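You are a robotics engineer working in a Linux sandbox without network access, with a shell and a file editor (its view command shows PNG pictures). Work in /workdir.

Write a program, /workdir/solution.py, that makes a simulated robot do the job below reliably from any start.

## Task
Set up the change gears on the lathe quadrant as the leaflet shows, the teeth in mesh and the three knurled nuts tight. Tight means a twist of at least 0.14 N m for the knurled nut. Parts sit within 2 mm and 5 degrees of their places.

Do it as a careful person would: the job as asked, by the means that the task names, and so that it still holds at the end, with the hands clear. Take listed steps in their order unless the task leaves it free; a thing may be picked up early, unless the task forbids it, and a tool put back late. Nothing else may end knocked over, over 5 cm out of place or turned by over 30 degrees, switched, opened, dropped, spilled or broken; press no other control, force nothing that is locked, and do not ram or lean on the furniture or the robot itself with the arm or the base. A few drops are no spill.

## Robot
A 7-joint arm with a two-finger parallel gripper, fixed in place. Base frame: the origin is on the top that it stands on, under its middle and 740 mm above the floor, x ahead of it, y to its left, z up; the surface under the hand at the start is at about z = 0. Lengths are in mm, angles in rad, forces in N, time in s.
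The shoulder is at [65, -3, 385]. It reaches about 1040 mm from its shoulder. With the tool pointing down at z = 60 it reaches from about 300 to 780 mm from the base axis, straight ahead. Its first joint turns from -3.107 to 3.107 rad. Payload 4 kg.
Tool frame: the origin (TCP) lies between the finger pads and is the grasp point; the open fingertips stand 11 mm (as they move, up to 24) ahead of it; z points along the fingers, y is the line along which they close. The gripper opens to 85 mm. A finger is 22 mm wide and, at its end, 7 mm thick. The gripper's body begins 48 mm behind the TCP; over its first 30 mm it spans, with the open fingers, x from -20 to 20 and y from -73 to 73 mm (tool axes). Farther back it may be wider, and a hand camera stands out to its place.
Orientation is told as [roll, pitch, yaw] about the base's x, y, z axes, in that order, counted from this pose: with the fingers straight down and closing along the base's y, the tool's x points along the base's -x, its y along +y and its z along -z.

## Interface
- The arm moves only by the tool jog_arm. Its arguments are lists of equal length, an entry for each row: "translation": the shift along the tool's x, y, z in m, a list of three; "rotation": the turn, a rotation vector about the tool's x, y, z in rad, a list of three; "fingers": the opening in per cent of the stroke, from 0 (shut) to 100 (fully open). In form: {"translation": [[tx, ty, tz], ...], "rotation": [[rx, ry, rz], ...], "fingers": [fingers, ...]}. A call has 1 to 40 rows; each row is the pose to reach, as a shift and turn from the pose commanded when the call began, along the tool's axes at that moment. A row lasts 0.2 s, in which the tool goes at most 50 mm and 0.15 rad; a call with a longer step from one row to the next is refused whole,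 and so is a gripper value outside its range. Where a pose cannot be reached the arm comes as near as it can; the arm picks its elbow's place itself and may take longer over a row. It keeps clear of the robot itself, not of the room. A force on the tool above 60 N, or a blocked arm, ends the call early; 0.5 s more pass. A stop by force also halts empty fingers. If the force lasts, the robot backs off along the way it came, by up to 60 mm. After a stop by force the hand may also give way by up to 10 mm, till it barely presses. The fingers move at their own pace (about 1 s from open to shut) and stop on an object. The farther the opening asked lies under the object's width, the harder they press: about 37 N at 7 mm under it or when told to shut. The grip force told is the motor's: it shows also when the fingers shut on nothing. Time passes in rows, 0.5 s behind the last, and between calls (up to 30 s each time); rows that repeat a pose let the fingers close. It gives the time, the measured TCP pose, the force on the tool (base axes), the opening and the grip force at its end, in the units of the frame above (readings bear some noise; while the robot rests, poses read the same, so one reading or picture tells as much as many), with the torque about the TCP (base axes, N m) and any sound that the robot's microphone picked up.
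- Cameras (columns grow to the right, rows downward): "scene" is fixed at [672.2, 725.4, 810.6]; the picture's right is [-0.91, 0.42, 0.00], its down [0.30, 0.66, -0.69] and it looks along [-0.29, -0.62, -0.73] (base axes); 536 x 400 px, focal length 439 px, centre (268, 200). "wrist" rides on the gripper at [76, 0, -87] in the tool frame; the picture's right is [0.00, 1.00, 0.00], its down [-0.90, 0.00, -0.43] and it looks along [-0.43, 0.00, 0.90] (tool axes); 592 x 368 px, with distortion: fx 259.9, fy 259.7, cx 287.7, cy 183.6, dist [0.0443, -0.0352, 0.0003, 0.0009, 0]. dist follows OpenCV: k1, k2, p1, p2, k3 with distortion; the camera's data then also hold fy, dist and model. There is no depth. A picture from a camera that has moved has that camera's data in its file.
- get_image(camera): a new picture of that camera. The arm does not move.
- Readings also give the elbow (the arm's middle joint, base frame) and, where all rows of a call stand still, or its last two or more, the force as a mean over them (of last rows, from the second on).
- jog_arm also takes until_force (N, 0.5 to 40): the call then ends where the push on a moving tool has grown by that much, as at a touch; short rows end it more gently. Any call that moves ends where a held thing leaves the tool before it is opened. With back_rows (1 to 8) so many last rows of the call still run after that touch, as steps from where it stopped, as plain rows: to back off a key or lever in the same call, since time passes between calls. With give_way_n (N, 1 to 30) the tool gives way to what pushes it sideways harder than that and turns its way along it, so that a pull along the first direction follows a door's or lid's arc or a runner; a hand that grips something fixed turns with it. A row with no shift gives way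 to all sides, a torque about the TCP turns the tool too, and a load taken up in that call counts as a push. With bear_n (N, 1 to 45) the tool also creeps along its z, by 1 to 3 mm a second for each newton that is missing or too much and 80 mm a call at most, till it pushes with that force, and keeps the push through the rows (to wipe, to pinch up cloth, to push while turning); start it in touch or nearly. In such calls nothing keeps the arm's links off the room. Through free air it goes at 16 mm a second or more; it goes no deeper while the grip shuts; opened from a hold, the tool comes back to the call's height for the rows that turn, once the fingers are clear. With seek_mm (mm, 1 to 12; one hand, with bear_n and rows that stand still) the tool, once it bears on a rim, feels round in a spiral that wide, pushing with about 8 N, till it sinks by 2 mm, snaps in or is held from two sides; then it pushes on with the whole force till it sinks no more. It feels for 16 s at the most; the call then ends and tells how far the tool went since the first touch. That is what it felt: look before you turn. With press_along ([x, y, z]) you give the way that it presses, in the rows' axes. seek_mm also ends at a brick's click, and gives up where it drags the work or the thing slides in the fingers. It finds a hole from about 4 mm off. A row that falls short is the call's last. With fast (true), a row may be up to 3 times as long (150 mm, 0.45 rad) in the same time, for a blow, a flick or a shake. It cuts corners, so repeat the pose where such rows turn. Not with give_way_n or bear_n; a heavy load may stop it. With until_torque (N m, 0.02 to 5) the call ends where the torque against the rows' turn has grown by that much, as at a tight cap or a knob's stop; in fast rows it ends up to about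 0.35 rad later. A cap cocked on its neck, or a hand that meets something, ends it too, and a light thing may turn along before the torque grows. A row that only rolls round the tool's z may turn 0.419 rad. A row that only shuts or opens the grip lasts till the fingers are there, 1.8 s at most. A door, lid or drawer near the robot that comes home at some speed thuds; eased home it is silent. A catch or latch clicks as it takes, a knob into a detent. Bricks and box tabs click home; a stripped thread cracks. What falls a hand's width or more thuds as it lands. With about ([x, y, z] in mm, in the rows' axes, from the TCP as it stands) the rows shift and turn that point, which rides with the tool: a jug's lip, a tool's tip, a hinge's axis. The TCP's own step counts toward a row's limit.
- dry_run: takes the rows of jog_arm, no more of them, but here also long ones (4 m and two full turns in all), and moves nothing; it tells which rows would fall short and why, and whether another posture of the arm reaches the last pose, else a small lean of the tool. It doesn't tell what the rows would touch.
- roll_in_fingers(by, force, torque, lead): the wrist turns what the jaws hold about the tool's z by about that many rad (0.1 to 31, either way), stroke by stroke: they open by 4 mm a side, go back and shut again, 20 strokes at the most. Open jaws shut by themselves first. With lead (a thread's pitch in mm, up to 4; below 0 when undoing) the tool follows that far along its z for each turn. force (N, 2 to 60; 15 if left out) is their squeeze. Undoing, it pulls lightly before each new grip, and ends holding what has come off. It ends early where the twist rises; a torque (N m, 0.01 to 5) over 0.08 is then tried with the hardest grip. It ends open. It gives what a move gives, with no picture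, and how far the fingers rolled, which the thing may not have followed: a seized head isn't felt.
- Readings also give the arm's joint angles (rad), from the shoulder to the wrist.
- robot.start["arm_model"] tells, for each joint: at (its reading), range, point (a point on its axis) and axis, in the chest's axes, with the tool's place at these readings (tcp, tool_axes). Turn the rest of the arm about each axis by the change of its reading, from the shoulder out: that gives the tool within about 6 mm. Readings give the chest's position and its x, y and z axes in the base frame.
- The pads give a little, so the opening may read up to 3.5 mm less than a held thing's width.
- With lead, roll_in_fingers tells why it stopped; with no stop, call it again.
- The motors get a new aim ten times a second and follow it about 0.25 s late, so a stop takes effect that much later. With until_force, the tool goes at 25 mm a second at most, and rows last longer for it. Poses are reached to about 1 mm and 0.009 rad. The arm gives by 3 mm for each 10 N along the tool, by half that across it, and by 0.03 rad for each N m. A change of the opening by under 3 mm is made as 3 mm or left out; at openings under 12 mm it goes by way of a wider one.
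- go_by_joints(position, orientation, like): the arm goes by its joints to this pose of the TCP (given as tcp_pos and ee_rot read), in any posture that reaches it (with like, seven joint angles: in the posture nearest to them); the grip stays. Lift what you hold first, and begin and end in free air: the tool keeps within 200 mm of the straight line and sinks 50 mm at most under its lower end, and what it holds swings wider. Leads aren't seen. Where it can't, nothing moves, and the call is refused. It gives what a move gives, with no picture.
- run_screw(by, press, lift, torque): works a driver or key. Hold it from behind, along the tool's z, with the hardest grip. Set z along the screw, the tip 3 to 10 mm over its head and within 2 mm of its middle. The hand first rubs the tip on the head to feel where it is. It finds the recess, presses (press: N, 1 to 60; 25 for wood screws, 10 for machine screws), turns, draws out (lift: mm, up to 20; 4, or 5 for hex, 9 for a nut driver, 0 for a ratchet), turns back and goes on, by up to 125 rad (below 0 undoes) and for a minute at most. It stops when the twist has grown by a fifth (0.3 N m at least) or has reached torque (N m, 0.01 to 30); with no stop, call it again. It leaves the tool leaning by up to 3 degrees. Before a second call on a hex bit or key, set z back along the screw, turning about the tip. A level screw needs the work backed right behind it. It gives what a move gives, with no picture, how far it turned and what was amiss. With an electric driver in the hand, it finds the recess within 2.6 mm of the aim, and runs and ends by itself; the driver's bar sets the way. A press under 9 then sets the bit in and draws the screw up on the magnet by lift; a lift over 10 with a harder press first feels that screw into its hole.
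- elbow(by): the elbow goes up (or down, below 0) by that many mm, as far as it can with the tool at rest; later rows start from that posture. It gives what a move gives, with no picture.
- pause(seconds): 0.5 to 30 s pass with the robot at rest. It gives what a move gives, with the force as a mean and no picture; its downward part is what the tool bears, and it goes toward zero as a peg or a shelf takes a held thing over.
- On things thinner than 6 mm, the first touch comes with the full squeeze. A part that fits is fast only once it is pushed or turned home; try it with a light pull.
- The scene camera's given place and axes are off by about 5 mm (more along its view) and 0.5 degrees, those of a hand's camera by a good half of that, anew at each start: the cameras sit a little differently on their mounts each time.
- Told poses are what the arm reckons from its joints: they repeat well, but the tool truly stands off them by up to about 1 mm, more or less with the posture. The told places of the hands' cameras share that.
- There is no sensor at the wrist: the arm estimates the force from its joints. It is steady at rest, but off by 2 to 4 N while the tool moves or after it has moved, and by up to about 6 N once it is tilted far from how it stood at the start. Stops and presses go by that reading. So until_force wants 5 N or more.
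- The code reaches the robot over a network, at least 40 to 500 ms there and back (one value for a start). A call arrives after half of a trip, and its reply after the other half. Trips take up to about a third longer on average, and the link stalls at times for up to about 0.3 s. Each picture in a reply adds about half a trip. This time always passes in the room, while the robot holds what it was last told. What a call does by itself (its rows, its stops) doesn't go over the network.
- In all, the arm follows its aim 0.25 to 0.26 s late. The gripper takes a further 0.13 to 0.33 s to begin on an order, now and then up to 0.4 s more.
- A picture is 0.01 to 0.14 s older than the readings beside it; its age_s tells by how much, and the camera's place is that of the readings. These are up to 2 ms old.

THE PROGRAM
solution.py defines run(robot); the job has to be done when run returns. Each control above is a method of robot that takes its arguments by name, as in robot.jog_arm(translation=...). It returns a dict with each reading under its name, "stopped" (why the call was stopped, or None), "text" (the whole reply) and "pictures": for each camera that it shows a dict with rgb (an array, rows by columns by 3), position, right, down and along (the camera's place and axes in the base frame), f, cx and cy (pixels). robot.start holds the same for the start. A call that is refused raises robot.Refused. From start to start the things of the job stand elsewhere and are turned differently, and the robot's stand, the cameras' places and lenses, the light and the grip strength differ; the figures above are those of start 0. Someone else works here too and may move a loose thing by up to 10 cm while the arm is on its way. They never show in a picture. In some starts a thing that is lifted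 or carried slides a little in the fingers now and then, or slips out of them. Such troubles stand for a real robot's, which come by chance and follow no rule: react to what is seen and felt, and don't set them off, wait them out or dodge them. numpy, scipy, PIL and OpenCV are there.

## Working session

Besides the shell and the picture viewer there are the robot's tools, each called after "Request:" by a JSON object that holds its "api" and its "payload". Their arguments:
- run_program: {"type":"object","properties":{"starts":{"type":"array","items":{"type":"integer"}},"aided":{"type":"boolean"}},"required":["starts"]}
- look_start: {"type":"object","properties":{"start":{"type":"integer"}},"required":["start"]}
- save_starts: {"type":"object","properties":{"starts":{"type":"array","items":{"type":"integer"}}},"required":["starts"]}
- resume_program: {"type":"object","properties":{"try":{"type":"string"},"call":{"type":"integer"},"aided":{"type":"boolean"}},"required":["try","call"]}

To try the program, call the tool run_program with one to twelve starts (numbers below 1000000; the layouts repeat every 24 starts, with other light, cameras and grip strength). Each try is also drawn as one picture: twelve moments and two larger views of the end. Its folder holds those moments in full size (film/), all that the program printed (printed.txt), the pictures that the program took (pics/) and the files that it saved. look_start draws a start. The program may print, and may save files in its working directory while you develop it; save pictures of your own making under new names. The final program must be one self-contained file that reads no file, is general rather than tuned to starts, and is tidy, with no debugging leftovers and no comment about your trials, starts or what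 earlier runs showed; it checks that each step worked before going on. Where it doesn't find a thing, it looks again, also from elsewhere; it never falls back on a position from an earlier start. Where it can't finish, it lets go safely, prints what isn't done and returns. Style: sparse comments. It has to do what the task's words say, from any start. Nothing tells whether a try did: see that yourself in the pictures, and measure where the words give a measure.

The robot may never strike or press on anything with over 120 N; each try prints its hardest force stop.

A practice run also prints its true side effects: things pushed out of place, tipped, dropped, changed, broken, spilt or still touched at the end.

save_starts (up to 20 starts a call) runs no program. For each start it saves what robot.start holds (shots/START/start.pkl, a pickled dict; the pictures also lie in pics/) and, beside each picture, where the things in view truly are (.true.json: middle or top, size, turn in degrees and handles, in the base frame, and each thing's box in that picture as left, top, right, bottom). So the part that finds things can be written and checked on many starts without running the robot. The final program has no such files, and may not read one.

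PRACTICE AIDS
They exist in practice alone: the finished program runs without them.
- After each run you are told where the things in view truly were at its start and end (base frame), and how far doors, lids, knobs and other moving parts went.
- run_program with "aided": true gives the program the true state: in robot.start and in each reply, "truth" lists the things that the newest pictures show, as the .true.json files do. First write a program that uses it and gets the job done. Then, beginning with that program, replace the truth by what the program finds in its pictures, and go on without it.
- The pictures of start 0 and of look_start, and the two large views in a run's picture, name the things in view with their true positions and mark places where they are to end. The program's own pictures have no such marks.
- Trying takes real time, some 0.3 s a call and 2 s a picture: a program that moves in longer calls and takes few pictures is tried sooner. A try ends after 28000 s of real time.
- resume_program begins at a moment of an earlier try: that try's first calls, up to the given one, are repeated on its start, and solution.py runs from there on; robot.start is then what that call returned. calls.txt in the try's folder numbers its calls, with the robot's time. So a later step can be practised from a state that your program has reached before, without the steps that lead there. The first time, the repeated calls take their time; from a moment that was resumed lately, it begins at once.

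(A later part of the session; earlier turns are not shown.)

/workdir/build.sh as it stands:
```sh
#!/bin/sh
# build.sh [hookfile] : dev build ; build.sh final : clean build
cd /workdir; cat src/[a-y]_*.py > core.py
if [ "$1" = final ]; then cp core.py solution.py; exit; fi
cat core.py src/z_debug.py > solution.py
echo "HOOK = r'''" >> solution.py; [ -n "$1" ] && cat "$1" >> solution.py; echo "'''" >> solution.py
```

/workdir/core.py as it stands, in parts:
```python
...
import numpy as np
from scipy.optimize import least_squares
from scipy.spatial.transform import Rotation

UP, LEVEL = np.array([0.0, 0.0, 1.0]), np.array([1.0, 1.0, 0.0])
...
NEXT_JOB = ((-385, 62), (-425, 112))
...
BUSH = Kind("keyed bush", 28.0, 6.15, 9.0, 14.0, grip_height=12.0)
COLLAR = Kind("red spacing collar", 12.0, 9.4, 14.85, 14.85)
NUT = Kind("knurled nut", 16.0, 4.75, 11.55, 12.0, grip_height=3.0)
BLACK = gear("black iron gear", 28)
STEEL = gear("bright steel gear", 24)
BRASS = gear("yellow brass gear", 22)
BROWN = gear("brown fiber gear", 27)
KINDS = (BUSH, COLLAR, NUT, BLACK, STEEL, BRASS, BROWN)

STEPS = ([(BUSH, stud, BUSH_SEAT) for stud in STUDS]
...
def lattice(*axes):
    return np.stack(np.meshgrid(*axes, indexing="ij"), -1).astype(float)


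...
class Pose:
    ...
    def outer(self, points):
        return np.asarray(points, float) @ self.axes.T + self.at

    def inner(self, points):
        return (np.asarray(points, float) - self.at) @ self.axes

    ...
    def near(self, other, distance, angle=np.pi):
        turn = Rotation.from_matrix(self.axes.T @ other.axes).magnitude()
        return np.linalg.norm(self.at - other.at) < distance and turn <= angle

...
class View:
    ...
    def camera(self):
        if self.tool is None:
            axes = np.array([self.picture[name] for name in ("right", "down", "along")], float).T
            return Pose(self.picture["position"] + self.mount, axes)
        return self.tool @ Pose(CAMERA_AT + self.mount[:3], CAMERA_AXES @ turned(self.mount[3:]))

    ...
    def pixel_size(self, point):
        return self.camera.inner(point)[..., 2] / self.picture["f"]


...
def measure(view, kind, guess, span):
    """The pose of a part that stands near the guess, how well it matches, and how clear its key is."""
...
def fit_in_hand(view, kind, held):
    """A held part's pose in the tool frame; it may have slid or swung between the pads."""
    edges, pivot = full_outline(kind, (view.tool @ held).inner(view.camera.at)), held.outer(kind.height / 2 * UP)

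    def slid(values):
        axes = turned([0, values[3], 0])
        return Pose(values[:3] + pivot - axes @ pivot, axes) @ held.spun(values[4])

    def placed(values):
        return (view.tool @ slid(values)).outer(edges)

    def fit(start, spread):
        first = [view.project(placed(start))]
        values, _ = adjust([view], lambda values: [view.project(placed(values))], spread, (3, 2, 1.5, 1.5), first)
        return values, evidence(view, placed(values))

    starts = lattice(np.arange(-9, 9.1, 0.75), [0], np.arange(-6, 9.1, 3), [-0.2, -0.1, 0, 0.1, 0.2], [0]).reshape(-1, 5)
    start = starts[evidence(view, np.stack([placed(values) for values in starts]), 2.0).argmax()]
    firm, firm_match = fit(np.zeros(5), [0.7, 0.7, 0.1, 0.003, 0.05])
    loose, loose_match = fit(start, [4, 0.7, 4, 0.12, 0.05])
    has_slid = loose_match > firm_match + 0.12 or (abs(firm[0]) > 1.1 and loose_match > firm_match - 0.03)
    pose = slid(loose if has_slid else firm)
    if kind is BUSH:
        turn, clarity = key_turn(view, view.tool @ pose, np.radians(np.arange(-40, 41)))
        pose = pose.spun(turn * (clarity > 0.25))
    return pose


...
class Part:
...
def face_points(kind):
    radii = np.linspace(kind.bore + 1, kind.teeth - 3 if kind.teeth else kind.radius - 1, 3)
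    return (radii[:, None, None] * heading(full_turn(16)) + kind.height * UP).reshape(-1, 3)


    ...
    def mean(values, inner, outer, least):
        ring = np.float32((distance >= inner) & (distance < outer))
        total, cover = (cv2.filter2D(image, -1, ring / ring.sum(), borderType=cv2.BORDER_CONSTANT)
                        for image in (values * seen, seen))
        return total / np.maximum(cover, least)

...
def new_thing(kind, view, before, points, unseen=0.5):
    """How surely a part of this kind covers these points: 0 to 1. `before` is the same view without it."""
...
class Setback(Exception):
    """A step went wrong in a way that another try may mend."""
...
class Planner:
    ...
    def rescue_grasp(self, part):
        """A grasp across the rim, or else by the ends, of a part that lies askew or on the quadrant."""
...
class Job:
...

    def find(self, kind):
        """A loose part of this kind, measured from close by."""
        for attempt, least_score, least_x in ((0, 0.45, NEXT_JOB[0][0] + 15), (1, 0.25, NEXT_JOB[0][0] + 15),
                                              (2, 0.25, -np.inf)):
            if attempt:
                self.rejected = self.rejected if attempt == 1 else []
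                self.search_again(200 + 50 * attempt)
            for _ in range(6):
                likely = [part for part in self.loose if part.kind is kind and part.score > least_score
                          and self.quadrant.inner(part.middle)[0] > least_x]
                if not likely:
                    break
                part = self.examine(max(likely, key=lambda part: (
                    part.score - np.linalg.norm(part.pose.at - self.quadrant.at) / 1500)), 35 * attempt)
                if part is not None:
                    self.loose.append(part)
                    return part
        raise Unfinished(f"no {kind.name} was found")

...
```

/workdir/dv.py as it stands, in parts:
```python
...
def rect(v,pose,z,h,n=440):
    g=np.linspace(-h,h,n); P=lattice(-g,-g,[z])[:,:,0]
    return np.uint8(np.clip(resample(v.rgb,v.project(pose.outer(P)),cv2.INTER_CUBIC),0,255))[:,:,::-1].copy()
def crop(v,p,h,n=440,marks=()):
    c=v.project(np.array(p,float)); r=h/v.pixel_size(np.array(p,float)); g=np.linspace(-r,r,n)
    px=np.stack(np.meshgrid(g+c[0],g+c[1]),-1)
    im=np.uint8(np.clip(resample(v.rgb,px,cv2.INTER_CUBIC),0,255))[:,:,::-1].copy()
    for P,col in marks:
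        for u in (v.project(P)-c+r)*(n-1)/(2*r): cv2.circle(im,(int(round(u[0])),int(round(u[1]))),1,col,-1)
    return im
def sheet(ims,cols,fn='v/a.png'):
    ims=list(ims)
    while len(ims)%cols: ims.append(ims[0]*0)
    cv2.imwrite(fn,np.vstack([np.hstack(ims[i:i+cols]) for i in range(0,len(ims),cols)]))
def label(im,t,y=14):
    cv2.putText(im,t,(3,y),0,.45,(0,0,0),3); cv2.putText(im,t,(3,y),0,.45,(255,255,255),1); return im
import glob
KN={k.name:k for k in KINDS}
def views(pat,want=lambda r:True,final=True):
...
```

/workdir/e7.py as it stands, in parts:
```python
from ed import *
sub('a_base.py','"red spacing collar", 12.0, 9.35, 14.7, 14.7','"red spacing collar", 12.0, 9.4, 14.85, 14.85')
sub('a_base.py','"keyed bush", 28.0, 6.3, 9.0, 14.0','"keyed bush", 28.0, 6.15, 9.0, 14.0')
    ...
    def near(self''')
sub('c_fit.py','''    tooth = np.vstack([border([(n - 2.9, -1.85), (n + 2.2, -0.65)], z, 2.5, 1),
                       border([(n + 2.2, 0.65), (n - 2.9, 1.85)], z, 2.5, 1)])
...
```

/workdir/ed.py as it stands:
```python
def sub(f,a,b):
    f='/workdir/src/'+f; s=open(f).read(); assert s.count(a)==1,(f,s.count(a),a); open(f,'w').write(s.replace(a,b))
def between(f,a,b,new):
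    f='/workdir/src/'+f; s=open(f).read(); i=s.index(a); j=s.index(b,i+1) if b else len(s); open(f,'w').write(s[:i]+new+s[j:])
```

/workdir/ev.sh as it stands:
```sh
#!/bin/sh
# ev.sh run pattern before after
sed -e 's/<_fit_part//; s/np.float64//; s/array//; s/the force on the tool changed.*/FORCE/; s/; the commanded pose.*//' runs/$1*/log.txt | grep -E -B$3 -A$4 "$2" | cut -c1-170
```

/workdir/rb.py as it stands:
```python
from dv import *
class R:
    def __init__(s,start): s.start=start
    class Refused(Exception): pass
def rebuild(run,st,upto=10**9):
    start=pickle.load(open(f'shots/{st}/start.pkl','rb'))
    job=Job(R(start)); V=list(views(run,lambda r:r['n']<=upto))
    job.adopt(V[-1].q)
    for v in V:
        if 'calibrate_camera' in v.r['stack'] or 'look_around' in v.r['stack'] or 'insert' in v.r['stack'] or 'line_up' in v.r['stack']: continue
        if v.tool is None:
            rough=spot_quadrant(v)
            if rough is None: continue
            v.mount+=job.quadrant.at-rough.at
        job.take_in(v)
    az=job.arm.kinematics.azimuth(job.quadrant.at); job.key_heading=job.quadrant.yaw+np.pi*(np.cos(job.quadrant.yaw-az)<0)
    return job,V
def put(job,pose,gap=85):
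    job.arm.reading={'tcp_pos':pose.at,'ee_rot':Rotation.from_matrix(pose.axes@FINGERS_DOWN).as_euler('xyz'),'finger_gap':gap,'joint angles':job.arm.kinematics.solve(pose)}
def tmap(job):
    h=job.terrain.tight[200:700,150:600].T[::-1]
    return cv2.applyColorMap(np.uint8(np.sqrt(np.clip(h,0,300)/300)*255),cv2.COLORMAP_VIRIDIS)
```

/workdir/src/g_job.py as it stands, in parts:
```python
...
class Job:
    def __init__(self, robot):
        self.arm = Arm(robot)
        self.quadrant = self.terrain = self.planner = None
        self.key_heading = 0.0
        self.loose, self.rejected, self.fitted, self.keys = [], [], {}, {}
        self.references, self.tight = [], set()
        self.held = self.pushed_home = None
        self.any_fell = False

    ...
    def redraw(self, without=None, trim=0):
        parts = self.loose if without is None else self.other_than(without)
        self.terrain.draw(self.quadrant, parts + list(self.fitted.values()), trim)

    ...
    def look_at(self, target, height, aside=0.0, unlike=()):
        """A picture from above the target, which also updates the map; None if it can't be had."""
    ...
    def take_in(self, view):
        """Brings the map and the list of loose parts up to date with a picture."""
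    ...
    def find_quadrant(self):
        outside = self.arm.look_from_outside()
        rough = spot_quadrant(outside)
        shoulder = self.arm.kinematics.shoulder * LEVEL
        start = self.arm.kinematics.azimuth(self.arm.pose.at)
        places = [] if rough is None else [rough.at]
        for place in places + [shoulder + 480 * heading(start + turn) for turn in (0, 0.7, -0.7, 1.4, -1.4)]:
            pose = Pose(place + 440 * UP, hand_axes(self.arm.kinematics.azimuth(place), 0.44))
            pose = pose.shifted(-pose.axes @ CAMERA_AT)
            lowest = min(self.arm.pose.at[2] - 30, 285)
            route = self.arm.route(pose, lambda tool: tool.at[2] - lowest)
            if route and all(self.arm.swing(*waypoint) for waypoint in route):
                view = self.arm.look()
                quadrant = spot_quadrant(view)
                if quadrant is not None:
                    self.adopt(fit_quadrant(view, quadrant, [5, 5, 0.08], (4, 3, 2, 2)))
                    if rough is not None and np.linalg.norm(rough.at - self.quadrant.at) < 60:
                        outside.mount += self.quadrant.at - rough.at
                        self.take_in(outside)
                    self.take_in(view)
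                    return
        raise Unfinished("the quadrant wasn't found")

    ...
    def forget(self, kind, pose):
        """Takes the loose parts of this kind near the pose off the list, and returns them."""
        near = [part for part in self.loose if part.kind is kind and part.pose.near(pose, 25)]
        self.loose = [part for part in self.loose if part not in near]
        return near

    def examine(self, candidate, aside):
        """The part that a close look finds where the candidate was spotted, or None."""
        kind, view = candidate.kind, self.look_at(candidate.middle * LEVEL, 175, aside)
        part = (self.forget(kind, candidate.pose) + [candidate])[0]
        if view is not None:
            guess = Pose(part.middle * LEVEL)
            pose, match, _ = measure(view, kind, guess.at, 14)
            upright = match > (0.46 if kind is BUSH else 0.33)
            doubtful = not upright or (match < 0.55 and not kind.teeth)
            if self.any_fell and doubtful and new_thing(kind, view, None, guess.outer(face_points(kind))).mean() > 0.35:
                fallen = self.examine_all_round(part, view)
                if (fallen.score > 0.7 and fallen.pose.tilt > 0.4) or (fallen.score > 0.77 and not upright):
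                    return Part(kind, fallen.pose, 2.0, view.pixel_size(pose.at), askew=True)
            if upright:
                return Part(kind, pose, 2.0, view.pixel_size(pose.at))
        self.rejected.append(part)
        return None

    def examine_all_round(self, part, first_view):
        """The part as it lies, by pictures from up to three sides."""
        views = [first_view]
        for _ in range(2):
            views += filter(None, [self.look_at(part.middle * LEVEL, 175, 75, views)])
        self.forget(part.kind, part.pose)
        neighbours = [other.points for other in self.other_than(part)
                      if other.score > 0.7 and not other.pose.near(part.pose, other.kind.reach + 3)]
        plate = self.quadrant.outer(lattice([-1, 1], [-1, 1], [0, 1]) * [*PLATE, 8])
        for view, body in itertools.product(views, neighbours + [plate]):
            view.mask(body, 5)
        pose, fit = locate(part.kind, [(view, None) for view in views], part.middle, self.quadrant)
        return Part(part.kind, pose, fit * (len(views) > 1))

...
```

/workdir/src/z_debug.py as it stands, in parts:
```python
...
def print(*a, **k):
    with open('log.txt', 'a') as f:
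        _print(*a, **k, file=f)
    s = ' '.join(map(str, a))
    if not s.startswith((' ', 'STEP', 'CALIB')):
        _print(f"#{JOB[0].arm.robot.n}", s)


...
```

View /workdir/v/a.png

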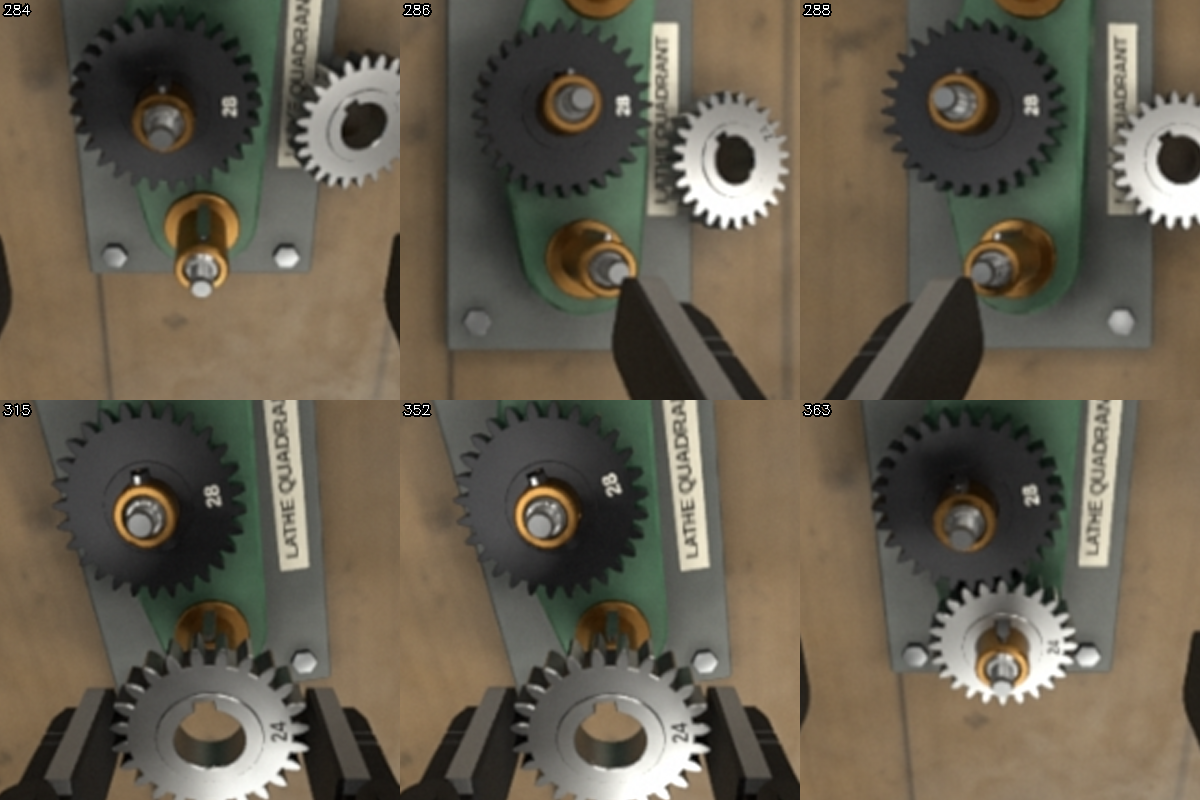

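```bash
cd /workdir && cat > t26.py <<'E'
from dv import *
for run in ('025_start6','025_start3','025_start2'):
    print(run,[(v.r['n'],len(v.truth)) for v in views(run)][::12])
ims=[]
for v in views('025_start6',lambda r:524<r['n']<538):
    ims.append(label(crop(v,[582,-44,10],60,300),f"{v.r['n']} {v.r['who']}"))
sheet(ims[:4],4)
E
python3 t26.py; ls runs/025_start3 runs/025_start3/film | head -30
```

```text
025_start6 [(1, 12), (35, 12), (81, 13), (144, 12), (178, 13), (225, 15), (285, 15), (341, 13), (392, 13), (453, 0), (501, 0), (540, 0), (576, 0), (612, 0)]
025_start3 [(1, 13), (34, 16), (85, 16), (119, 13), (164, 14), (213, 12), (259, 14), (320, 14), (367, 13), (417, 0), (464, 0), (531, 0), (577, 13), (620, 0), (664, 0), (721, 0)]
025_start2 [(1, 12), (34, 16), (79, 16), (117, 14), (161, 13), (207, 14), (266, 13), (315, 13), (364, 0), (388, 0), (432, 16), (455, 12)]
runs/025_start3:
calls.txt
film
film.png
log.txt
pics
printed.txt
solution.py
views.pkl

runs/025_start3/film:
00_0s.png
01_49s.png
02_106s.png
03_182s.png
04_284s.png
05_430s.png
06_660s.png
07_820s.png
08_1021s.png
09_1263s.png
10_1553s.png
11_1864s.png
```

View /workdir/v/a.png

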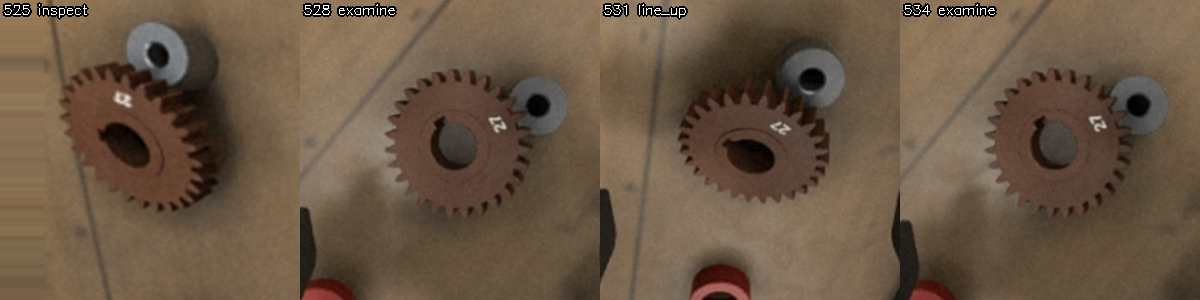

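View /workdir/runs/025_start3/film.png

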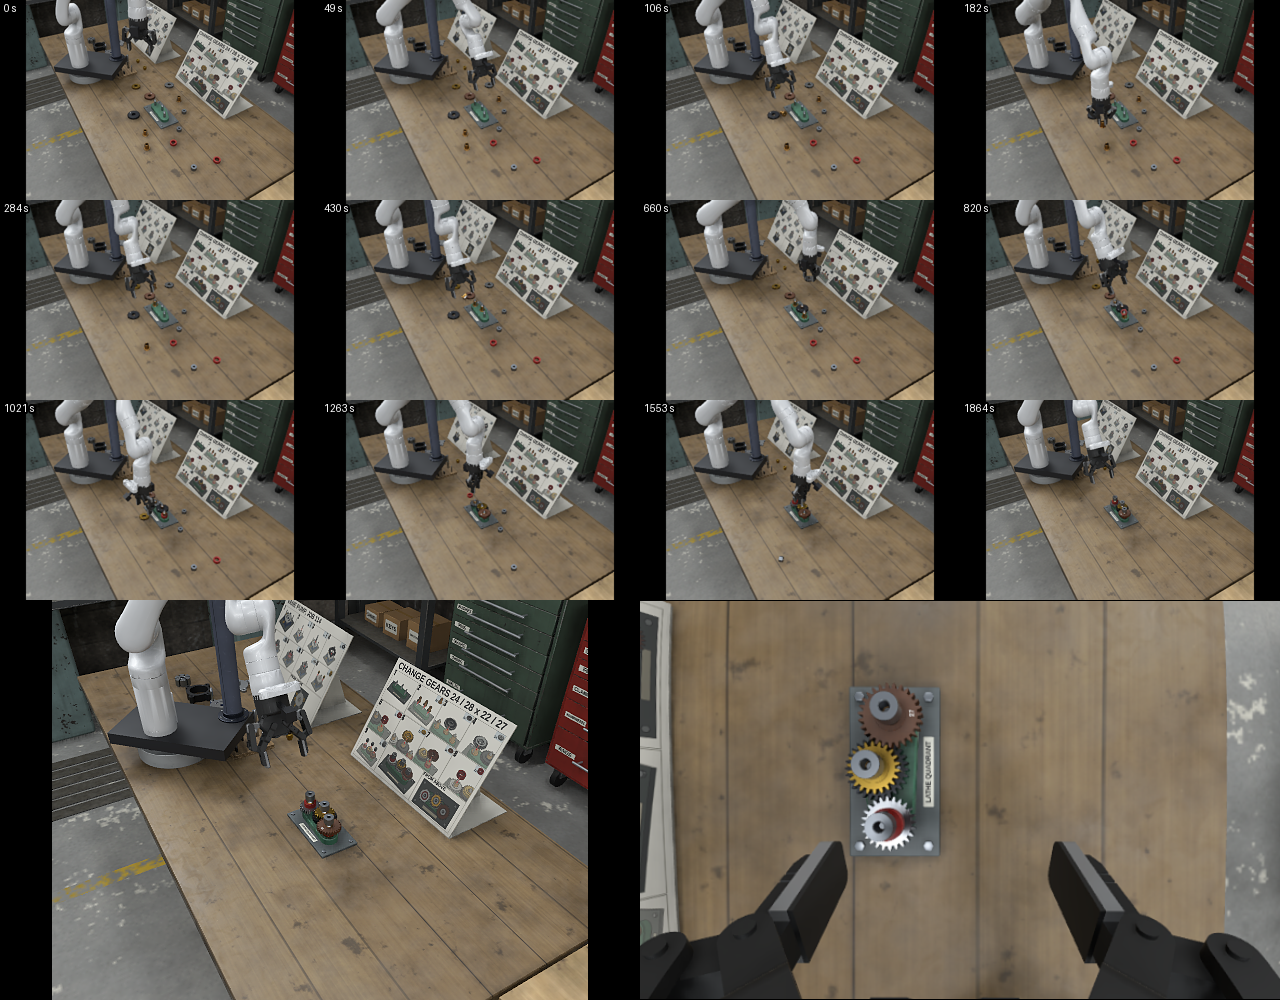

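```bash
cd /workdir && python3 - <<'E'
from ed import *
between('g_job.py','    def examine(self, candidate, aside):','    def examine_all_round(','''    def examine(self, candidate, aside):
        """The part that a close look finds where the candidate was spotted, or None."""
        kind, view = candidate.kind, self.look_at(candidate.middle * LEVEL, 175, aside)
        part = (self.forget(kind, candidate.pose) + [candidate])[0]
        if view is not None:
            guess = Pose(part.middle * LEVEL)
            pose, match, _ = measure(view, kind, guess.at, 14)
            fits = match > (0.46 if kind is BUSH else 0.33)
            upright = fits and not any(pose.near(other, 10) for other in self.misread)
            doubtful = (fits or self.any_fell) and not upright or (self.any_fell and match < 0.55 and not kind.teeth)
            if doubtful and new_thing(kind, view, None, guess.outer(face_points(kind))).mean() > 0.35:
                fallen = self.examine_all_round(part, view)
                if (fallen.score > 0.7 and fallen.pose.tilt > 0.4) or (fallen.score > 0.77 and not upright):
                    return Part(kind, fallen.pose, 2.0, view.pixel_size(pose.at), askew=True)
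            if fits:
                return Part(kind, pose, 2.0, view.pixel_size(pose.at))
        self.rejected.append(part)
        return None

''')
sub('g_job.py','''            upright = fits and not any(pose.near(other, 10) for other in self.misread)
            doubtful = (fits or self.any_fell) and not upright or (self.any_fell and match < 0.55 and not kind.teeth)
            if doubtful and new_thing''','''            upright = fits and not any(pose.near(other, 10) for other in self.misread)
            doubtful = not upright or (match < 0.55 and not kind.teeth)
            if self.any_fell and doubtful and new_thing''')
sub('g_job.py','''                self.take_in(view)
                raise Setback(f"the {part.kind.name} isn't where it was")''','''                self.take_in(view)
                self.misread.append(planned)
                raise Setback(f"the {part.kind.name} isn't where it was")''')
sub('g_job.py','''        self.loose, self.rejected, self.fitted, self.keys = [], [], {}, {}
        self.references, self.tight = [], set()
''','''        self.loose, self.rejected, self.misread, self.references = [], [], [], []
        self.fitted, self.keys, self.tight = {}, {}, set()
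''')
E
sh build.sh; cat > t27.py <<'E'
from rb import *
job,V=rebuild('025_start6',6,528)
job.fitted={k:Part(KN[m],Pose(a,x)) for k,(m,a,x) in V[-1].r['fitted'].items()}
A={v.r['n']:v for v in views('025_start6',lambda r:r['n'] in (525,528,531))}
it=iter([A[525],A[531]]); job.look_at=lambda *a,**k: next(it)
r=job.examine_all_round(Part(BROWN,Pose(np.array([584,-46,0.]))),A[528]); print(r.middle,np.degrees(r.pose.tilt),r.pose.axes[:,2],r.score)
r.askew=True; job.redraw(r); a=job.planner.rescue_grasp(r); print(a.pose.at,a.pose.axes.T)
E
python3 t27.py
```

```text
[584.57 -47.63  12.49] 13.870068407878128 [-0.11  0.21  0.97] 0.8705962059620597
[584.7  -47.55  22.92] [[ 0.5  -0.87  0.  ]
 [-0.87 -0.5   0.01]
 [-0.01 -0.01 -1.  ]]
```

```bash
cd /workdir && sh build.sh && awk 'length>120{print FILENAME": "FNR": "length}' core.py; python3 - <<'E'
import ast,re,collections
s=open('/workdir/core.py').read(); t=ast.parse(s)
names=[]
for n in ast.walk(t):
    if isinstance(n,(ast.FunctionDef,ast.ClassDef)): names.append(n.name)
for n in t.body:
    if isinstance(n,ast.Assign):
        names+= [x.id for tg in n.targets for x in ast.walk(tg) if isinstance(x,ast.Name)]
    if isinstance(n,(ast.Import,ast.ImportFrom)): names+=[(a.asname or a.name) for a in n.names]
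print([n for n in names if len(re.findall(r'\b'+n+r'\b',s))<2 and not n.startswith('__')])
for f in ast.walk(t):
    if isinstance(f,ast.FunctionDef):
        st={x.id for x in ast.walk(f) if isinstance(x,ast.Name) and isinstance(x.ctx,ast.Store)}|{a.arg for a in f.args.args}
        ld={x.id for x in ast.walk(f) if isinstance(x,ast.Name) and isinstance(x.ctx,ast.Load)}
        u=st-ld-{'_','self'}
        if u: print(f.name,u)
attrs=collections.Counter(re.findall(r'\.([a-z_]+)\b',s)); print([a for a in set(re.findall(r'self\.([a-z_]+)',s)) if attrs[a]<2])
E
wc core.py; python3 -m pyflakes core.py 2>&1 | head
```

```text
core.py: 539: 121
['least_squares', 'KINDS']
['fit_part', 'pick', 'examine_all_round', 'insert', 'plan_grasp', 'retighten', 'recover', 'turn_into_mesh', 'note_keys', 'find', 'adopt', 'backdrop', 'find_quadrant', 'examine', 'inspect', 'search_again', 'way_out', 'calibrate_camera']
 1700  9373 81517 core.py
python3.13: No module named pyflakes
```

```bash
cd /workdir && python3 - <<'E'
from ed import *
sub('a_base.py','from scipy.optimize import least_squares\n','')
sub('a_base.py','KINDS = (BUSH, COLLAR, NUT, BLACK, STEEL, BRASS, BROWN)\n','')
sub('c_fit.py','''    starts = lattice(np.arange(-9, 9.1, 0.75), [0], np.arange(-6, 9.1, 3), [-0.2, -0.1, 0, 0.1, 0.2], [0]).reshape(-1, 5)
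''','''    starts = lattice(np.arange(-9, 9.1, 0.75), [0], np.arange(-6, 9.1, 3), np.arange(-2, 3) / 10, [0]).reshape(-1, 5)
''')
between('g_job.py','    def find(self, kind):','            if attempt:','''    def find(self, kind):
        """A loose part of this kind, measured from close by."""
        border = NEXT_JOB[0][0] + 15
        for attempt, (least_score, least_x) in enumerate(((0.45, border), (0.25, border), (0.25, -np.inf))):
''')
sub('g_job.py','border = NEXT_JOB[0][0] + 15','own_side = NEXT_JOB[0][0] + 15')
sub('g_job.py','((0.45, border), (0.25, border), (0.25, -np.inf))','((0.45, own_side), (0.25, own_side), (0.25, -np.inf))')
s=open('dv.py').read().replace('KN={k.name:k for k in KINDS}','KINDS=(BUSH, COLLAR, NUT, BLACK, STEEL, BRASS, BROWN); KN={k.name:k for k in KINDS}'); open('dv.py','w').write(s)
E
sh build.sh; awk 'length>120{print FILENAME": "FNR": "length}' core.py; python3 -c "import solution"; grep -n "KINDS" src/*.py; tail -3 solution.py
```

```text
HOOK = r'''
'''
```

Request:
{"api": "run_program", "payload": {"starts": [24,25,29,33,36], "aided": true}}

```text
start 24: the program ran to its end; ended at 1348 s after 372 calls; force stops 0; side effects: none; picture: runs/026_start24/film.png
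truly, at the start (base frame, mm): keyed bush middle [305.0, -171.0, 14.0], turned 86.0 degrees; keyed bush middle [142.0, 66.0, 14.0], turned 84.0 degrees; keyed bush middle [292.0, 75.0, 14.0], turned 106.0 degrees; bright steel gear middle [538.0, 309.0, 6.0], turned 65.0 degrees; black iron gear middle [516.0, 110.0, 6.0], turned 140.0 degrees; yellow brass gear middle [650.0, 332.0, 6.0], turned 89.0 degrees; brown fiber gear middle [409.0, 303.0, 6.0], turned -96.0 degrees; red spacing collar middle [327.0, -29.0, 6.0], turned 177.0 degrees; red spacing collar middle [169.0, -71.0, 6.0], turned 76.0 degrees; knurled nut middle [589.0, 185.0, 8.0], turned 123.0 degrees; knurled nut middle [263.0, 177.0, 8.0], turned -133.0 degrees; knurled nut middle [333.0, 46.0, 8.0], turned 20.0 degrees
truly, at the end (base frame, mm): bright steel gear middle [463.0, 196.0, 36.0], turned 51.0 degrees; black iron gear middle [435.0, 152.0, 36.0], turned 45.0 degrees; yellow brass gear middle [435.0, 152.0, 48.0], turned 48.0 degrees; brown fiber gear middle [391.0, 129.0, 48.0], turned 43.0 degrees; red spacing collar middle [463.0, 196.0, 48.0], turned 52.0 degrees; knurled nut middle [463.0, 196.0, 63.0], turned 134.0 degrees; knurled nut middle [435.0, 152.0, 63.0], turned -152.0 degrees; knurled nut middle [391.0, 130.0, 63.0], turned 31.0 degrees; change gear leaflet middle [704.0, -6.0, 133.0], turned -144.0 degrees

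start 25: the program ran to its end; ended at 1700 s after 457 calls; force stops 0; side effects: none; picture: runs/026_start25/film.png
truly, at the start (base frame, mm): keyed bush middle [326.0, 656.0, 14.0], turned 48.0 degrees; keyed bush middle [368.0, 777.0, 14.0], turned 112.0 degrees; keyed bush middle [358.0, 478.0, 14.0], turned 46.0 degrees; bright steel gear middle [123.0, 300.0, 6.0], turned 64.0 degrees; black iron gear middle [53.0, 444.0, 6.0], turned 22.0 degrees; yellow brass gear middle [324.0, 423.0, 6.0], turned -80.0 degrees; brown fiber gear middle [230.0, 642.0, 6.0], turned 42.0 degrees; red spacing collar middle [383.0, 633.0, 6.0], turned -77.0 degrees; red spacing collar middle [506.0, 602.0, 6.0], turned 66.0 degrees; knurled nut middle [146.0, 549.0, 8.0], turned 178.0 degrees; knurled nut middle [474.0, 724.0, 8.0], turned 91.0 degrees; knurled nut middle [447.0, 804.0, 8.0], turned -71.0 degrees; change gear leaflet middle [105.0, 790.0, 133.0], turned 45.0 degrees; pump dowel middle [-33.0, 285.0, 29.0], turned -45.0 degrees; carbon vane middle [1.0, 251.0, 18.0], turned 45.0 degrees; brass thumb nut middle [-92.0, 346.0, 11.0], turned -45.0 degrees
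truly, at the end (base frame, mm): bright steel gear middle [243.0, 511.0, 36.0], turned 49.0 degrees; black iron gear middle [272.0, 555.0, 36.0], turned 45.0 degrees; yellow brass gear middle [272.0, 555.0, 48.0], turned 46.0 degrees; brown fiber gear middle [316.0, 577.0, 48.0], turned 50.0 degrees; red spacing collar middle [243.0, 511.0, 48.0], turned 49.0 degrees; knurled nut middle [243.0, 511.0, 63.0], turned 168.0 degrees; knurled nut middle [272.0, 555.0, 63.0], turned 105.0 degrees; knurled nut middle [316.0, 578.0, 63.0], turned -70.0 degrees; change gear leaflet middle [105.0, 790.0, 133.0], turned 45.0 degrees; carbon vane middle [27.0, 224.0, 18.0], turned 45.0 degrees; carbon vane middle [1.0, 251.0, 18.0], turned 45.0 degrees; pump dowel middle [-33.0, 285.0, 29.0], turned -45.0 degrees; hex drive shaft middle [-67.0, 251.0, 53.0], turned 45.0 degrees; carbon vane middle [-33.0, 217.0, 18.0], turned 45.0 degrees; vane holder middle [-39.0, 223.0, 7.0], turned 45.0 degrees
#65 the keyed bush isn't in the fingers; trying again
#309 the red spacing collar isn't in the fingers; trying again

start 29: the program ran to its end; ended at 1398 s after 382 calls; force stops 0; side effects: none; picture: runs/026_start29/film.png
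truly, at the start (base frame, mm): keyed bush middle [824.0, 281.0, 14.0], turned 105.0 degrees; keyed bush middle [616.0, 343.0, 14.0], turned -64.0 degrees; keyed bush middle [449.0, 132.0, 14.0], turned 0.0 degrees; bright steel gear middle [393.0, 366.0, 6.0], turned -17.0 degrees; black iron gear middle [415.0, 228.0, 6.0], turned 77.0 degrees; yellow brass gear middle [197.0, 97.0, 6.0], turned -144.0 degrees; brown fiber gear middle [254.0, 190.0, 6.0], turned 69.0 degrees; red spacing collar middle [700.0, 277.0, 6.0], turned -51.0 degrees; red spacing collar middle [801.0, 123.0, 6.0], turned -38.0 degrees; knurled nut middle [526.0, 351.0, 8.0], turned -30.0 degrees; knurled nut middle [525.0, 113.0, 8.0], turned 161.0 degrees; knurled nut middle [710.0, 123.0, 8.0], turned 160.0 degrees
truly, at the end (base frame, mm): bright steel gear middle [484.0, 239.0, 36.0], turned 1.0 degrees; black iron gear middle [535.0, 250.0, 36.0], turned 1.0 degrees; yellow brass gear middle [535.0, 250.0, 48.0], turned 1.0 degrees; brown fiber gear middle [582.0, 234.0, 48.0], turned 5.0 degrees; red spacing collar middle [484.0, 239.0, 48.0], turned 1.0 degrees; knurled nut middle [484.0, 239.0, 63.0], turned -43.0 degrees; knurled nut middle [535.0, 250.0, 63.0], turned 172.0 degrees; knurled nut middle [582.0, 235.0, 63.0], turned 167.0 degrees; change gear leaflet middle [429.0, 546.0, 133.0], turned 3.0 degrees; hex drive shaft middle [80.0, 275.0, 53.0], turned 0.0 degrees; vane holder middle [80.0, 235.0, 7.0], turned 0.0 degrees

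start 33: the program ran to its end; ended at 1523 s after 402 calls; force stops 0; side effects: none; picture: runs/026_start33/film.png
truly, at the start (base frame, mm): keyed bush middle [566.0, 138.0, 14.0], turned -25.0 degrees; keyed bush middle [710.0, 25.0, 14.0], turned 51.0 degrees; keyed bush middle [738.0, 533.0, 14.0], turned 144.0 degrees; bright steel gear middle [640.0, 368.0, 6.0], turned -100.0 degrees; black iron gear middle [304.0, 231.0, 6.0], turned 107.0 degrees; yellow brass gear middle [297.0, 42.0, 6.0], turned 139.0 degrees; brown fiber gear middle [405.0, 314.0, 6.0], turned -112.0 degrees; red spacing collar middle [382.0, 139.0, 6.0], turned 151.0 degrees; red spacing collar middle [693.0, 280.0, 6.0], turned 170.0 degrees; knurled nut middle [773.0, 325.0, 8.0], turned -23.0 degrees; knurled nut middle [691.0, 76.0, 8.0], turned -69.0 degrees; knurled nut middle [856.0, 350.0, 8.0], turned 100.0 degrees; change gear leaflet middle [477.0, 544.0, 133.0], turned 0.0 degrees; brass thumb nut middle [130.0, 360.0, 11.0], turned -90.0 degrees; pump dowel middle [128.0, 275.0, 29.0], turned -90.0 degrees; hex drive shaft middle [80.0, 275.0, 53.0], turned 0.0 degrees
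truly, at the end (base frame, mm): bright steel gear middle [484.0, 239.0, 36.0], turned 6.0 degrees; black iron gear middle [535.0, 250.0, 36.0], turned -1.0 degrees; yellow brass gear middle [535.0, 250.0, 48.0], turned 0.0 degrees; brown fiber gear middle [582.0, 235.0, 48.0], turned 7.0 degrees; red spacing collar middle [484.0, 239.0, 48.0], turned 1.0 degrees; knurled nut middle [535.0, 250.0, 63.0], turned -20.0 degrees; knurled nut middle [484.0, 239.0, 63.0], turned -42.0 degrees; knurled nut middle [582.0, 235.0, 63.0], turned 97.0 degrees; change gear leaflet middle [471.0, 562.0, 133.0], turned 4.0 degrees; hex drive shaft middle [80.0, 275.0, 53.0], turned 0.0 degrees; vane holder middle [80.0, 235.0, 7.0], turned 0.0 degrees
#50 the fingers didn't get the keyed bush; trying again

start 36: the program ran to its end; ended at 1816 s after 627 calls; force stops 0; side effects: none; picture: runs/026_start36/film.png
truly, at the start (base frame, mm): keyed bush middle [341.0, 240.0, 14.0], turned 33.0 degrees; keyed bush middle [664.0, 105.0, 14.0], turned 14.0 degrees; keyed bush middle [712.0, 78.0, 14.0], turned -178.0 degrees; bright steel gear middle [537.0, 126.0, 6.0], turned -128.0 degrees; black iron gear middle [394.0, 311.0, 6.0], turned -94.0 degrees; yellow brass gear middle [360.0, 104.0, 6.0], turned -168.0 degrees; brown fiber gear middle [201.0, 386.0, 6.0], turned -21.0 degrees; red spacing collar middle [422.0, 419.0, 6.0], turned -92.0 degrees; red spacing collar middle [776.0, 406.0, 6.0], turned -45.0 degrees; knurled nut middle [597.0, 316.0, 8.0], turned 78.0 degrees; knurled nut middle [568.0, 404.0, 8.0], turned -129.0 degrees; knurled nut middle [874.0, 222.0, 8.0], turned 34.0 degrees
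truly, at the end (base frame, mm): bright steel gear middle [484.0, 239.0, 36.0], turned 2.0 degrees; black iron gear middle [535.0, 250.0, 36.0], turned 2.0 degrees; yellow brass gear middle [535.0, 250.0, 48.0], turned 2.0 degrees; brown fiber gear middle [582.0, 234.0, 48.0], turned 7.0 degrees; red spacing collar middle [483.0, 239.0, 48.0], turned 2.0 degrees; knurled nut middle [563.0, 434.0, 11.0], turned 109.0 degrees; knurled nut middle [484.0, 239.0, 63.0], turned -140.0 degrees; knurled nut middle [535.0, 250.0, 63.0], turned 45.0 degrees; hex drive shaft middle [80.0, 275.0, 53.0], turned 0.0 degrees; pump dowel middle [32.0, 275.0, 29.0], turned -90.0 degrees; brass thumb nut middle [35.0, 360.0, 11.0], turned -90.0 degrees; pump dowel middle [128.0, 275.0, 29.0], turned -90.0 degrees; brass thumb nut middle [130.0, 360.0, 11.0], turned -90.0 degrees; carbon vane middle [32.0, 227.0, 18.0], turned 0.0 degrees; vane holder middle [80.0, 235.0, 7.0], turned 0.0 degrees; carbon vane middle [32.0, 189.0, 18.0], turned 0.0 degrees
#51 the keyed bush isn't in the fingers; trying again
#166 the bright steel gear isn't in the fingers; trying again
#395 the knurled nut isn't in the fingers; trying again
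#494 the knurled nut can't be reached; trying again
#551 the knurled nut can't be reached; trying again
#624 Stopped: no knurled nut was found. Not fitted: knurled nut (right stud).
```

```bash
cd /workdir && f() { grep -v REFUSED runs/$1/log.txt | grep -v -E "^  #" | cut -c1-150; }; f 026_start36 | tail -48 | head -44; ./ev.sh 026_start33 "fingers didn't get" 16 4 | grep -v REFUSED | cut -c1-150; python3 - <<'E'
from dv import *
for run in ('026_start33','026_start29','026_start36','026_start24'):
    last=None
    for v in views(run):
        t=[t for t in v.truth if 'leaflet' in t['name'] and 'change' in t['name']]
        if t and (t[0]['centre'],t[0]['yaw'])!=last:
            last=(t[0]['centre'],t[0]['yaw']); print(run,v.r['n'],v.r['who'],v.r['step'],last, v.q.inner(last[0]))
E
```

```text
STEP ('knurled nut', 'right', 55.0) 814
   measure knurled nut [596.97 316.19   0.  ] -0.0 0.73 1.0 (array([-0.03,  0.19]), np.float64(-78.0))
   measure knurled nut [596.66 315.97   0.  ] 0.1 0.68 1.0 (array([-0.34, -0.03]), np.float64(-77.9))
the knurled nut isn't in the fingers; trying again
   height_above_seat [9.   0.11] 0.0s
   spot_stray False 0.1s
   on right brown fiber gear dz 0.0 yaw err -0.2 key-part 0.0
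   measure knurled nut [557.29 436.55   0.  ] -0.0 0.2 1.0 (array([-5.71,  2.55]), np.float64(-109.0))
   locate knurled nut q[ 28.26 195.11  12.45] tilt 83 fit 0.64 true d[-0.35  0.7   1.45] tilt 90 0.3s
   measure knurled nut [698.04 487.96   0.  ] -0.0 0.19 1.0
   locate knurled nut q[166.79 278.87  13.25] tilt 36 fit 0.23 true d[138.25  84.32   2.25] tilt 90 0.3s
   measure knurled nut [552.01 523.67   0.  ] -0.0 0.22 1.0
   locate knurled nut q[ 20.22 301.7   13.82] tilt 45 fit 0.25 true d[ -8.3  107.3    2.82] tilt 90 0.2s
   measure knurled nut [541.47 483.58   0.  ] -0.0 0.16 1.0
   locate knurled nut q[ 27.28 233.81  13.6 ] tilt 41 fit 0.33 true d[-1.3  39.39  2.6 ] tilt 90 0.2s
   measure knurled nut [741.   473.28   0.  ] 0.0 0.2 1.0
   locate knurled nut q[211.39 245.01  13.87] tilt 46 fit 0.43 true d[182.82  50.42   2.87] tilt 90 0.2s
   measure knurled nut [696.16 472.28   0.  ] -0.0 0.24 1.0
   locate knurled nut q[138.68 235.41  13.87] tilt 46 fit 0.35 true d[110.1   40.89   2.87] tilt 90 0.2s
   measure knurled nut [565.73 440.02   0.  ] -0.0 0.22 1.0 (array([2.73, 6.02]), np.float64(-109.0))
   locate knurled nut q[ 27.64 194.54  12.  ] tilt 87 fit 0.56 true d[-0.98  0.13  1.  ] tilt 90 0.2s
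   measure knurled nut [ 32.2  262.45   0.  ] 0.0 0.25 1.0
   measure knurled nut [ 32.37 359.45   0.  ] 0.2 0.49 1.0
   locate knurled nut q[-499.81  117.98   12.43] tilt 83 fit 0.83 true d[-449.5   119.08  -50.57] tilt 0 0.2s
the knurled nut can't be reached; trying again
   measure knurled nut [552.64 522.98   0.  ] -0.0 0.23 1.0
   locate knurled nut q[ 14.88 304.74  13.62] tilt 41 fit 0.24 true d[-13.63 110.34   2.62] tilt 90 0.2s
   measure knurled nut [181.61 395.4    0.  ] 0.0 0.1 1.0
   measure knurled nut [565.75 440.43   0.  ] -0.0 0.21 1.0 (array([2.75, 6.43]), np.float64(-109.0))
   locate knurled nut q[ 27.8  194.43  11.95] tilt 87 fit 0.55 true d[-0.82  0.01  0.95] tilt 90 0.3s
   measure knurled nut [ 31.6  262.54   0.  ] 0.0 0.25 1.0
   measure knurled nut [ 32.54 359.25   0.  ] 0.2 0.49 1.0
   locate knurled nut q[-500.56  119.04   12.52] tilt 82 fit 0.81 true d[-450.25  120.14  -50.48] tilt 0 0.2s
the knurled nut can't be reached; trying again
   measure knurled nut [543.77 519.82   0.  ] 0.0 0.22 1.0
   locate knurled nut q[ 35.36 286.52  14.05] tilt 54 fit 0.24 true d[ 6.83 92.1   3.05] tilt 90 0.3s
   measure knurled nut [181.95 395.83   0.  ] -0.0 0.11 1.0
   measure knurled nut [741.92 474.66   0.  ] 0.0 0.2 1.0
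   locate knurled nut q[212.26 245.07  14.  ] tilt 51 fit 0.33 true d[183.7   50.48   3.  ] tilt 90 0.3s
   measure knurled nut [689.69 490.62   0.  ] -0.0 0.19 1.0
   locate knurled nut q[154.38 275.63  13.85] tilt 46 fit 0.24 true d[125.84  81.1    2.85] tilt 90 0.2s
   measure knurled nut [822.62 552.62   0.  ] 0.0 0.11 1.0
   measure knurled nut [565.76 440.09   0.  ] -0.0 0.22 1.0 (array([2.76, 6.09]), np.float64(-109.0))
   locate knurled nut q[ 27.71 194.69  11.91] tilt 87 fit 0.62 true d[-0.9   0.28  0.91] tilt 90 0.3s
  #35 87s jog_ set_fingers<open_hand<look_around<inspect [484.  238.8 111.8] f[ 0.7 -0.9 -0.4] g85.2
  #36 88s go_b go<look_around [520.7 240.1 111. ] f[-0.7 -1.3  0.3] g85.2
  #38 94s go_b go<look_around [477.7 298.4 119. ] f[ 0.6 -1.1 -1.2] g85.2
  #40 102s go_b go<look_around [477.6 182.5 118.7] f[-0.1  0.8 -1.6] g85.2
   height_above_seat [0.   0.63] 0.0s
   on left keyed bush dz 0.0 yaw err 0.1 key-part 0.0
STEP ('keyed bush', 'middle', 26.0) 65
  #42 107s go_b go<look_at<examine [728.7 424.9 113.7] f[ 0.4 -0.3 -1. ] g85.2
  #43 108s go_b go<look_at<examine [729.2 425.2  63.7] f[ 0.5 -1.  -0.5] g85.2
   measure keyed bush [737.92 533.29   0.  ] 142.6 0.66 0.29 (([-0.08,  0.29]), (-1.4))
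  #45 114s go_b go<travel<line_up [707.9 463.5 188.2] f[ 1.  -1.2 -0.3] g85.2
  #46 115s go_b go<travel<line_up [708.  463.5 138.8] f[ 0.3 -0.3 -1.1] g85.2
   measure keyed bush [738.23 533.74   0.  ] 144.6 0.69 0.27 (([0.23, 0.74]), (0.6))
  #48 117s jog_ take<pick [708.4 463.  138.3] f[ 0.8 -0.7 -1.5] g34.1
  #49 121s jog_ take<pick [728.7 505.   76.4] f[ 0.9 -1.3 -0.6] g34.1 stopped in row 18: FORCE
  #50 124s jog_ take<pick [711.7 464.2 139.2] f[ 0.8 -1.1 -0.3] g34.1
the fingers didn't get the keyed bush; trying again
  #51 125s jog_ set_fingers<recover [711.7 464.2 139. ] f[ 0.7 -1.2 -0.3] g37.2
  #52 126s jog_ rise<recover [711.7 464.3 139. ] f[ 0.8 -1.2 -0.3] g37.2
  #53 128s jog_ set_fingers<open_hand<look_at<recover [711.7 464.2 138.9] f[ 0.8 -1.3 -0.3] g85.2
  #54 132s go_b go<look_at<recover [685.9 446.3 189.1] f[-1.2 -0.2 -1.9] g85.2
026_start33 1 find_quadrant None ([477.0, 544.0, 133.0], 0.0) [-59.87 303.53 133.  ]
026_start33 55 recover ('keyed bush', 'middle', 26.0) ([477.0, 554.0, 133.0], 2.0) [-59.93 313.53 133.  ]
026_start33 80 examine ('keyed bush', 'middle', 26.0) ([471.0, 562.0, 133.0], 4.0) [-65.98 321.49 133.  ]
026_start29 3 find_quadrant None ([429.0, 546.0, 133.0], 3.0) [-104.36  307.32  133.  ]
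026_start36 3 find_quadrant None ([553.0, 556.0, 133.0], 1.0) [ 18.5 316.4 133. ]
026_start36 588 examine_all_round ('knurled nut', 'right', 55.0) ([554.0, 556.0, 133.0], 1.0) [ 19.5 316.4 133. ]
026_start36 620 examine_all_round ('knurled nut', 'right', 55.0) ([558.0, 571.0, 133.0], 5.0) [ 23.48 331.41 133.  ]
026_start24 3 find_quadrant None ([704.0, -6.0, 133.0], -144.0) [-77.98 311.77 133.  ]
```

```bash
cd /workdir && cat > t28.py <<'E'
from dv import *
p=np.array([563,434,11.]); ims=[]; full=[]
for v in views('026_start36',lambda r:395<r['n']<425 and any('exam' in s for s in r['stack'])):
    if np.hypot(*(v.camera.at-p)[:2])<110 and len(ims)<3:
        g=np.linspace(26,-26,200); P=p+lattice(g,g,[0])[:,:,0]
        c=new_thing(NUT,v,None,P); ims.append(np.vstack([np.uint8(np.dstack([c]*3)*255),rect(v,Pose(p),0,26,200)])); full.append(np.uint8(v.rgb[:,:,::-1]))
a=np.hstack(ims+[cv2.resize(full[0],(592,400))])
b=[np.uint8(v.rgb[:,:,::-1]) for v in views('026_start33',lambda r:r['n'] in (44,47))]
cv2.imwrite('v/a.png',np.vstack([a,cv2.resize(np.hstack(b),(a.shape[1],368))]))
E
python3 t28.py; ./ev.sh 026_start36 "^  #(61[0-9]|620) " 0 0 | grep -v REFUSED | cut -c1-140;  ./ev.sh 026_start33 "^  #(5[5-9]|6[0-9]|7[0-9]) " 0 0 | grep -v REFUSED | cut -c1-140
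```

```text
  #610 1783s go_b go<look_at<examine_all_round [507.3 440.7 112.2] f[-0.7 -1.1 -1.7] g85.2
--
  #612 1787s go_b go<look_at<examine [718.9 461.5 153.5] f[ 0.1 -1.5  0. ] g85.2
  #613 1788s go_b go<look_at<examine [719.4 462.1 104.4] f[-1.6 -2.  -0.7] g85.2
--
  #615 1792s go_b go<look_at<examine_all_round [775.1 461.8 100.1] f[-1.6 -2.2 -0.2] g85.2
  #617 1794s go_b go<look_at<examine_all_round [775.  462.  148.6] f[-1.4 -0.4  1. ] g85.2
  #618 1799s go_b go<look_at<examine_all_round [732.3 539.6 349.5] f[-0.5 -0.3 -0.5] g85.2
  #619 1801s go_b go<look_at<examine_all_round [763.3 564.5 218.7] f[-1.1 -1.  -1.6] g85.2
  #56 136s go_b go<look_around [521.  239.9 111.4] f[-0.8  0.3  0.3] g85.2
  #58 141s go_b go<look_around [478.2 298.3 119.1] f[ 1.6  1.  -0.7] g85.2
  #60 150s go_b go<look_around [477.6 182.3 118.5] f[ 0.3 -0.1  0.2] g85.2
--
  #62 155s go_b go<look_at<examine [758.7 453.8 194.1] f[0.7 0.9 0. ] g85.2
  #63 157s go_b go<look_at<examine [759.2 454.7  63.8] f[-0.5 -0.8 -0.4] g85.2
--
  #65 160s go_b go<travel<line_up [758.8 454.7 113.5] f[ 1.2 -0.6 -1.4] g85.2
  #66 166s go_b go<travel<line_up [729.  457.8 207. ] f[ 1.4 -0.6 -1.4] g85.2
  #67 168s go_b go<travel<line_up [730.  458.5  77.3] f[ 1.3 -1.4 -0.5] g85.2
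--
  #69 170s jog_ take<pick [729.3 458.2  76.6] f[ 1.8 -1.5 -0.8] g34.3
  #70 174s jog_ take<pick [736.1 519.9  34.7] f[ 2.6 -2.8  1. ] g34.3
  #71 176s jog_ set_fingers<take<pick [736.9 520.3  34.8] f[ 0.9 -1.3 -0.6] g19.7
  #72 178s jog_ pick [729.2 457.9  76.8] f[ 1.8 -0.9 -1.9] g19.7
  #73 188s go_b go<put_down [525.8 117.2 361.7] f[ 0.4 -0.6 -2.6] g19.7
  #74 192s go_b go<put_down [525.8 117.4  81.9] f[ 2.6  1.2 -0.4] g19.7
  #75 195s jog_ put_down [525.7 117.9  39.8] f[ 1.1 -0.5  2.5] g19.7
  #76 197s jog_ set_fingers<release<put_down [526.  117.8  39.1] f[ 1.1 -1.7 -0.9] g33.1
  #77 198s jog_ release<put_down [525.3 117.6  80.8] f[ 1.6 -0.2 -1.4] g33.1
  #78 201s jog_ set_fingers<open_hand<look_at<examine [525.5 117.6  80.8] f[ 1.4 -0.2 -1.4] g85.2
  #79 203s go_b go<look_at<examine [504.  112.   63.5] f[ 1.5 -0.8 -0.7] g85.2
```

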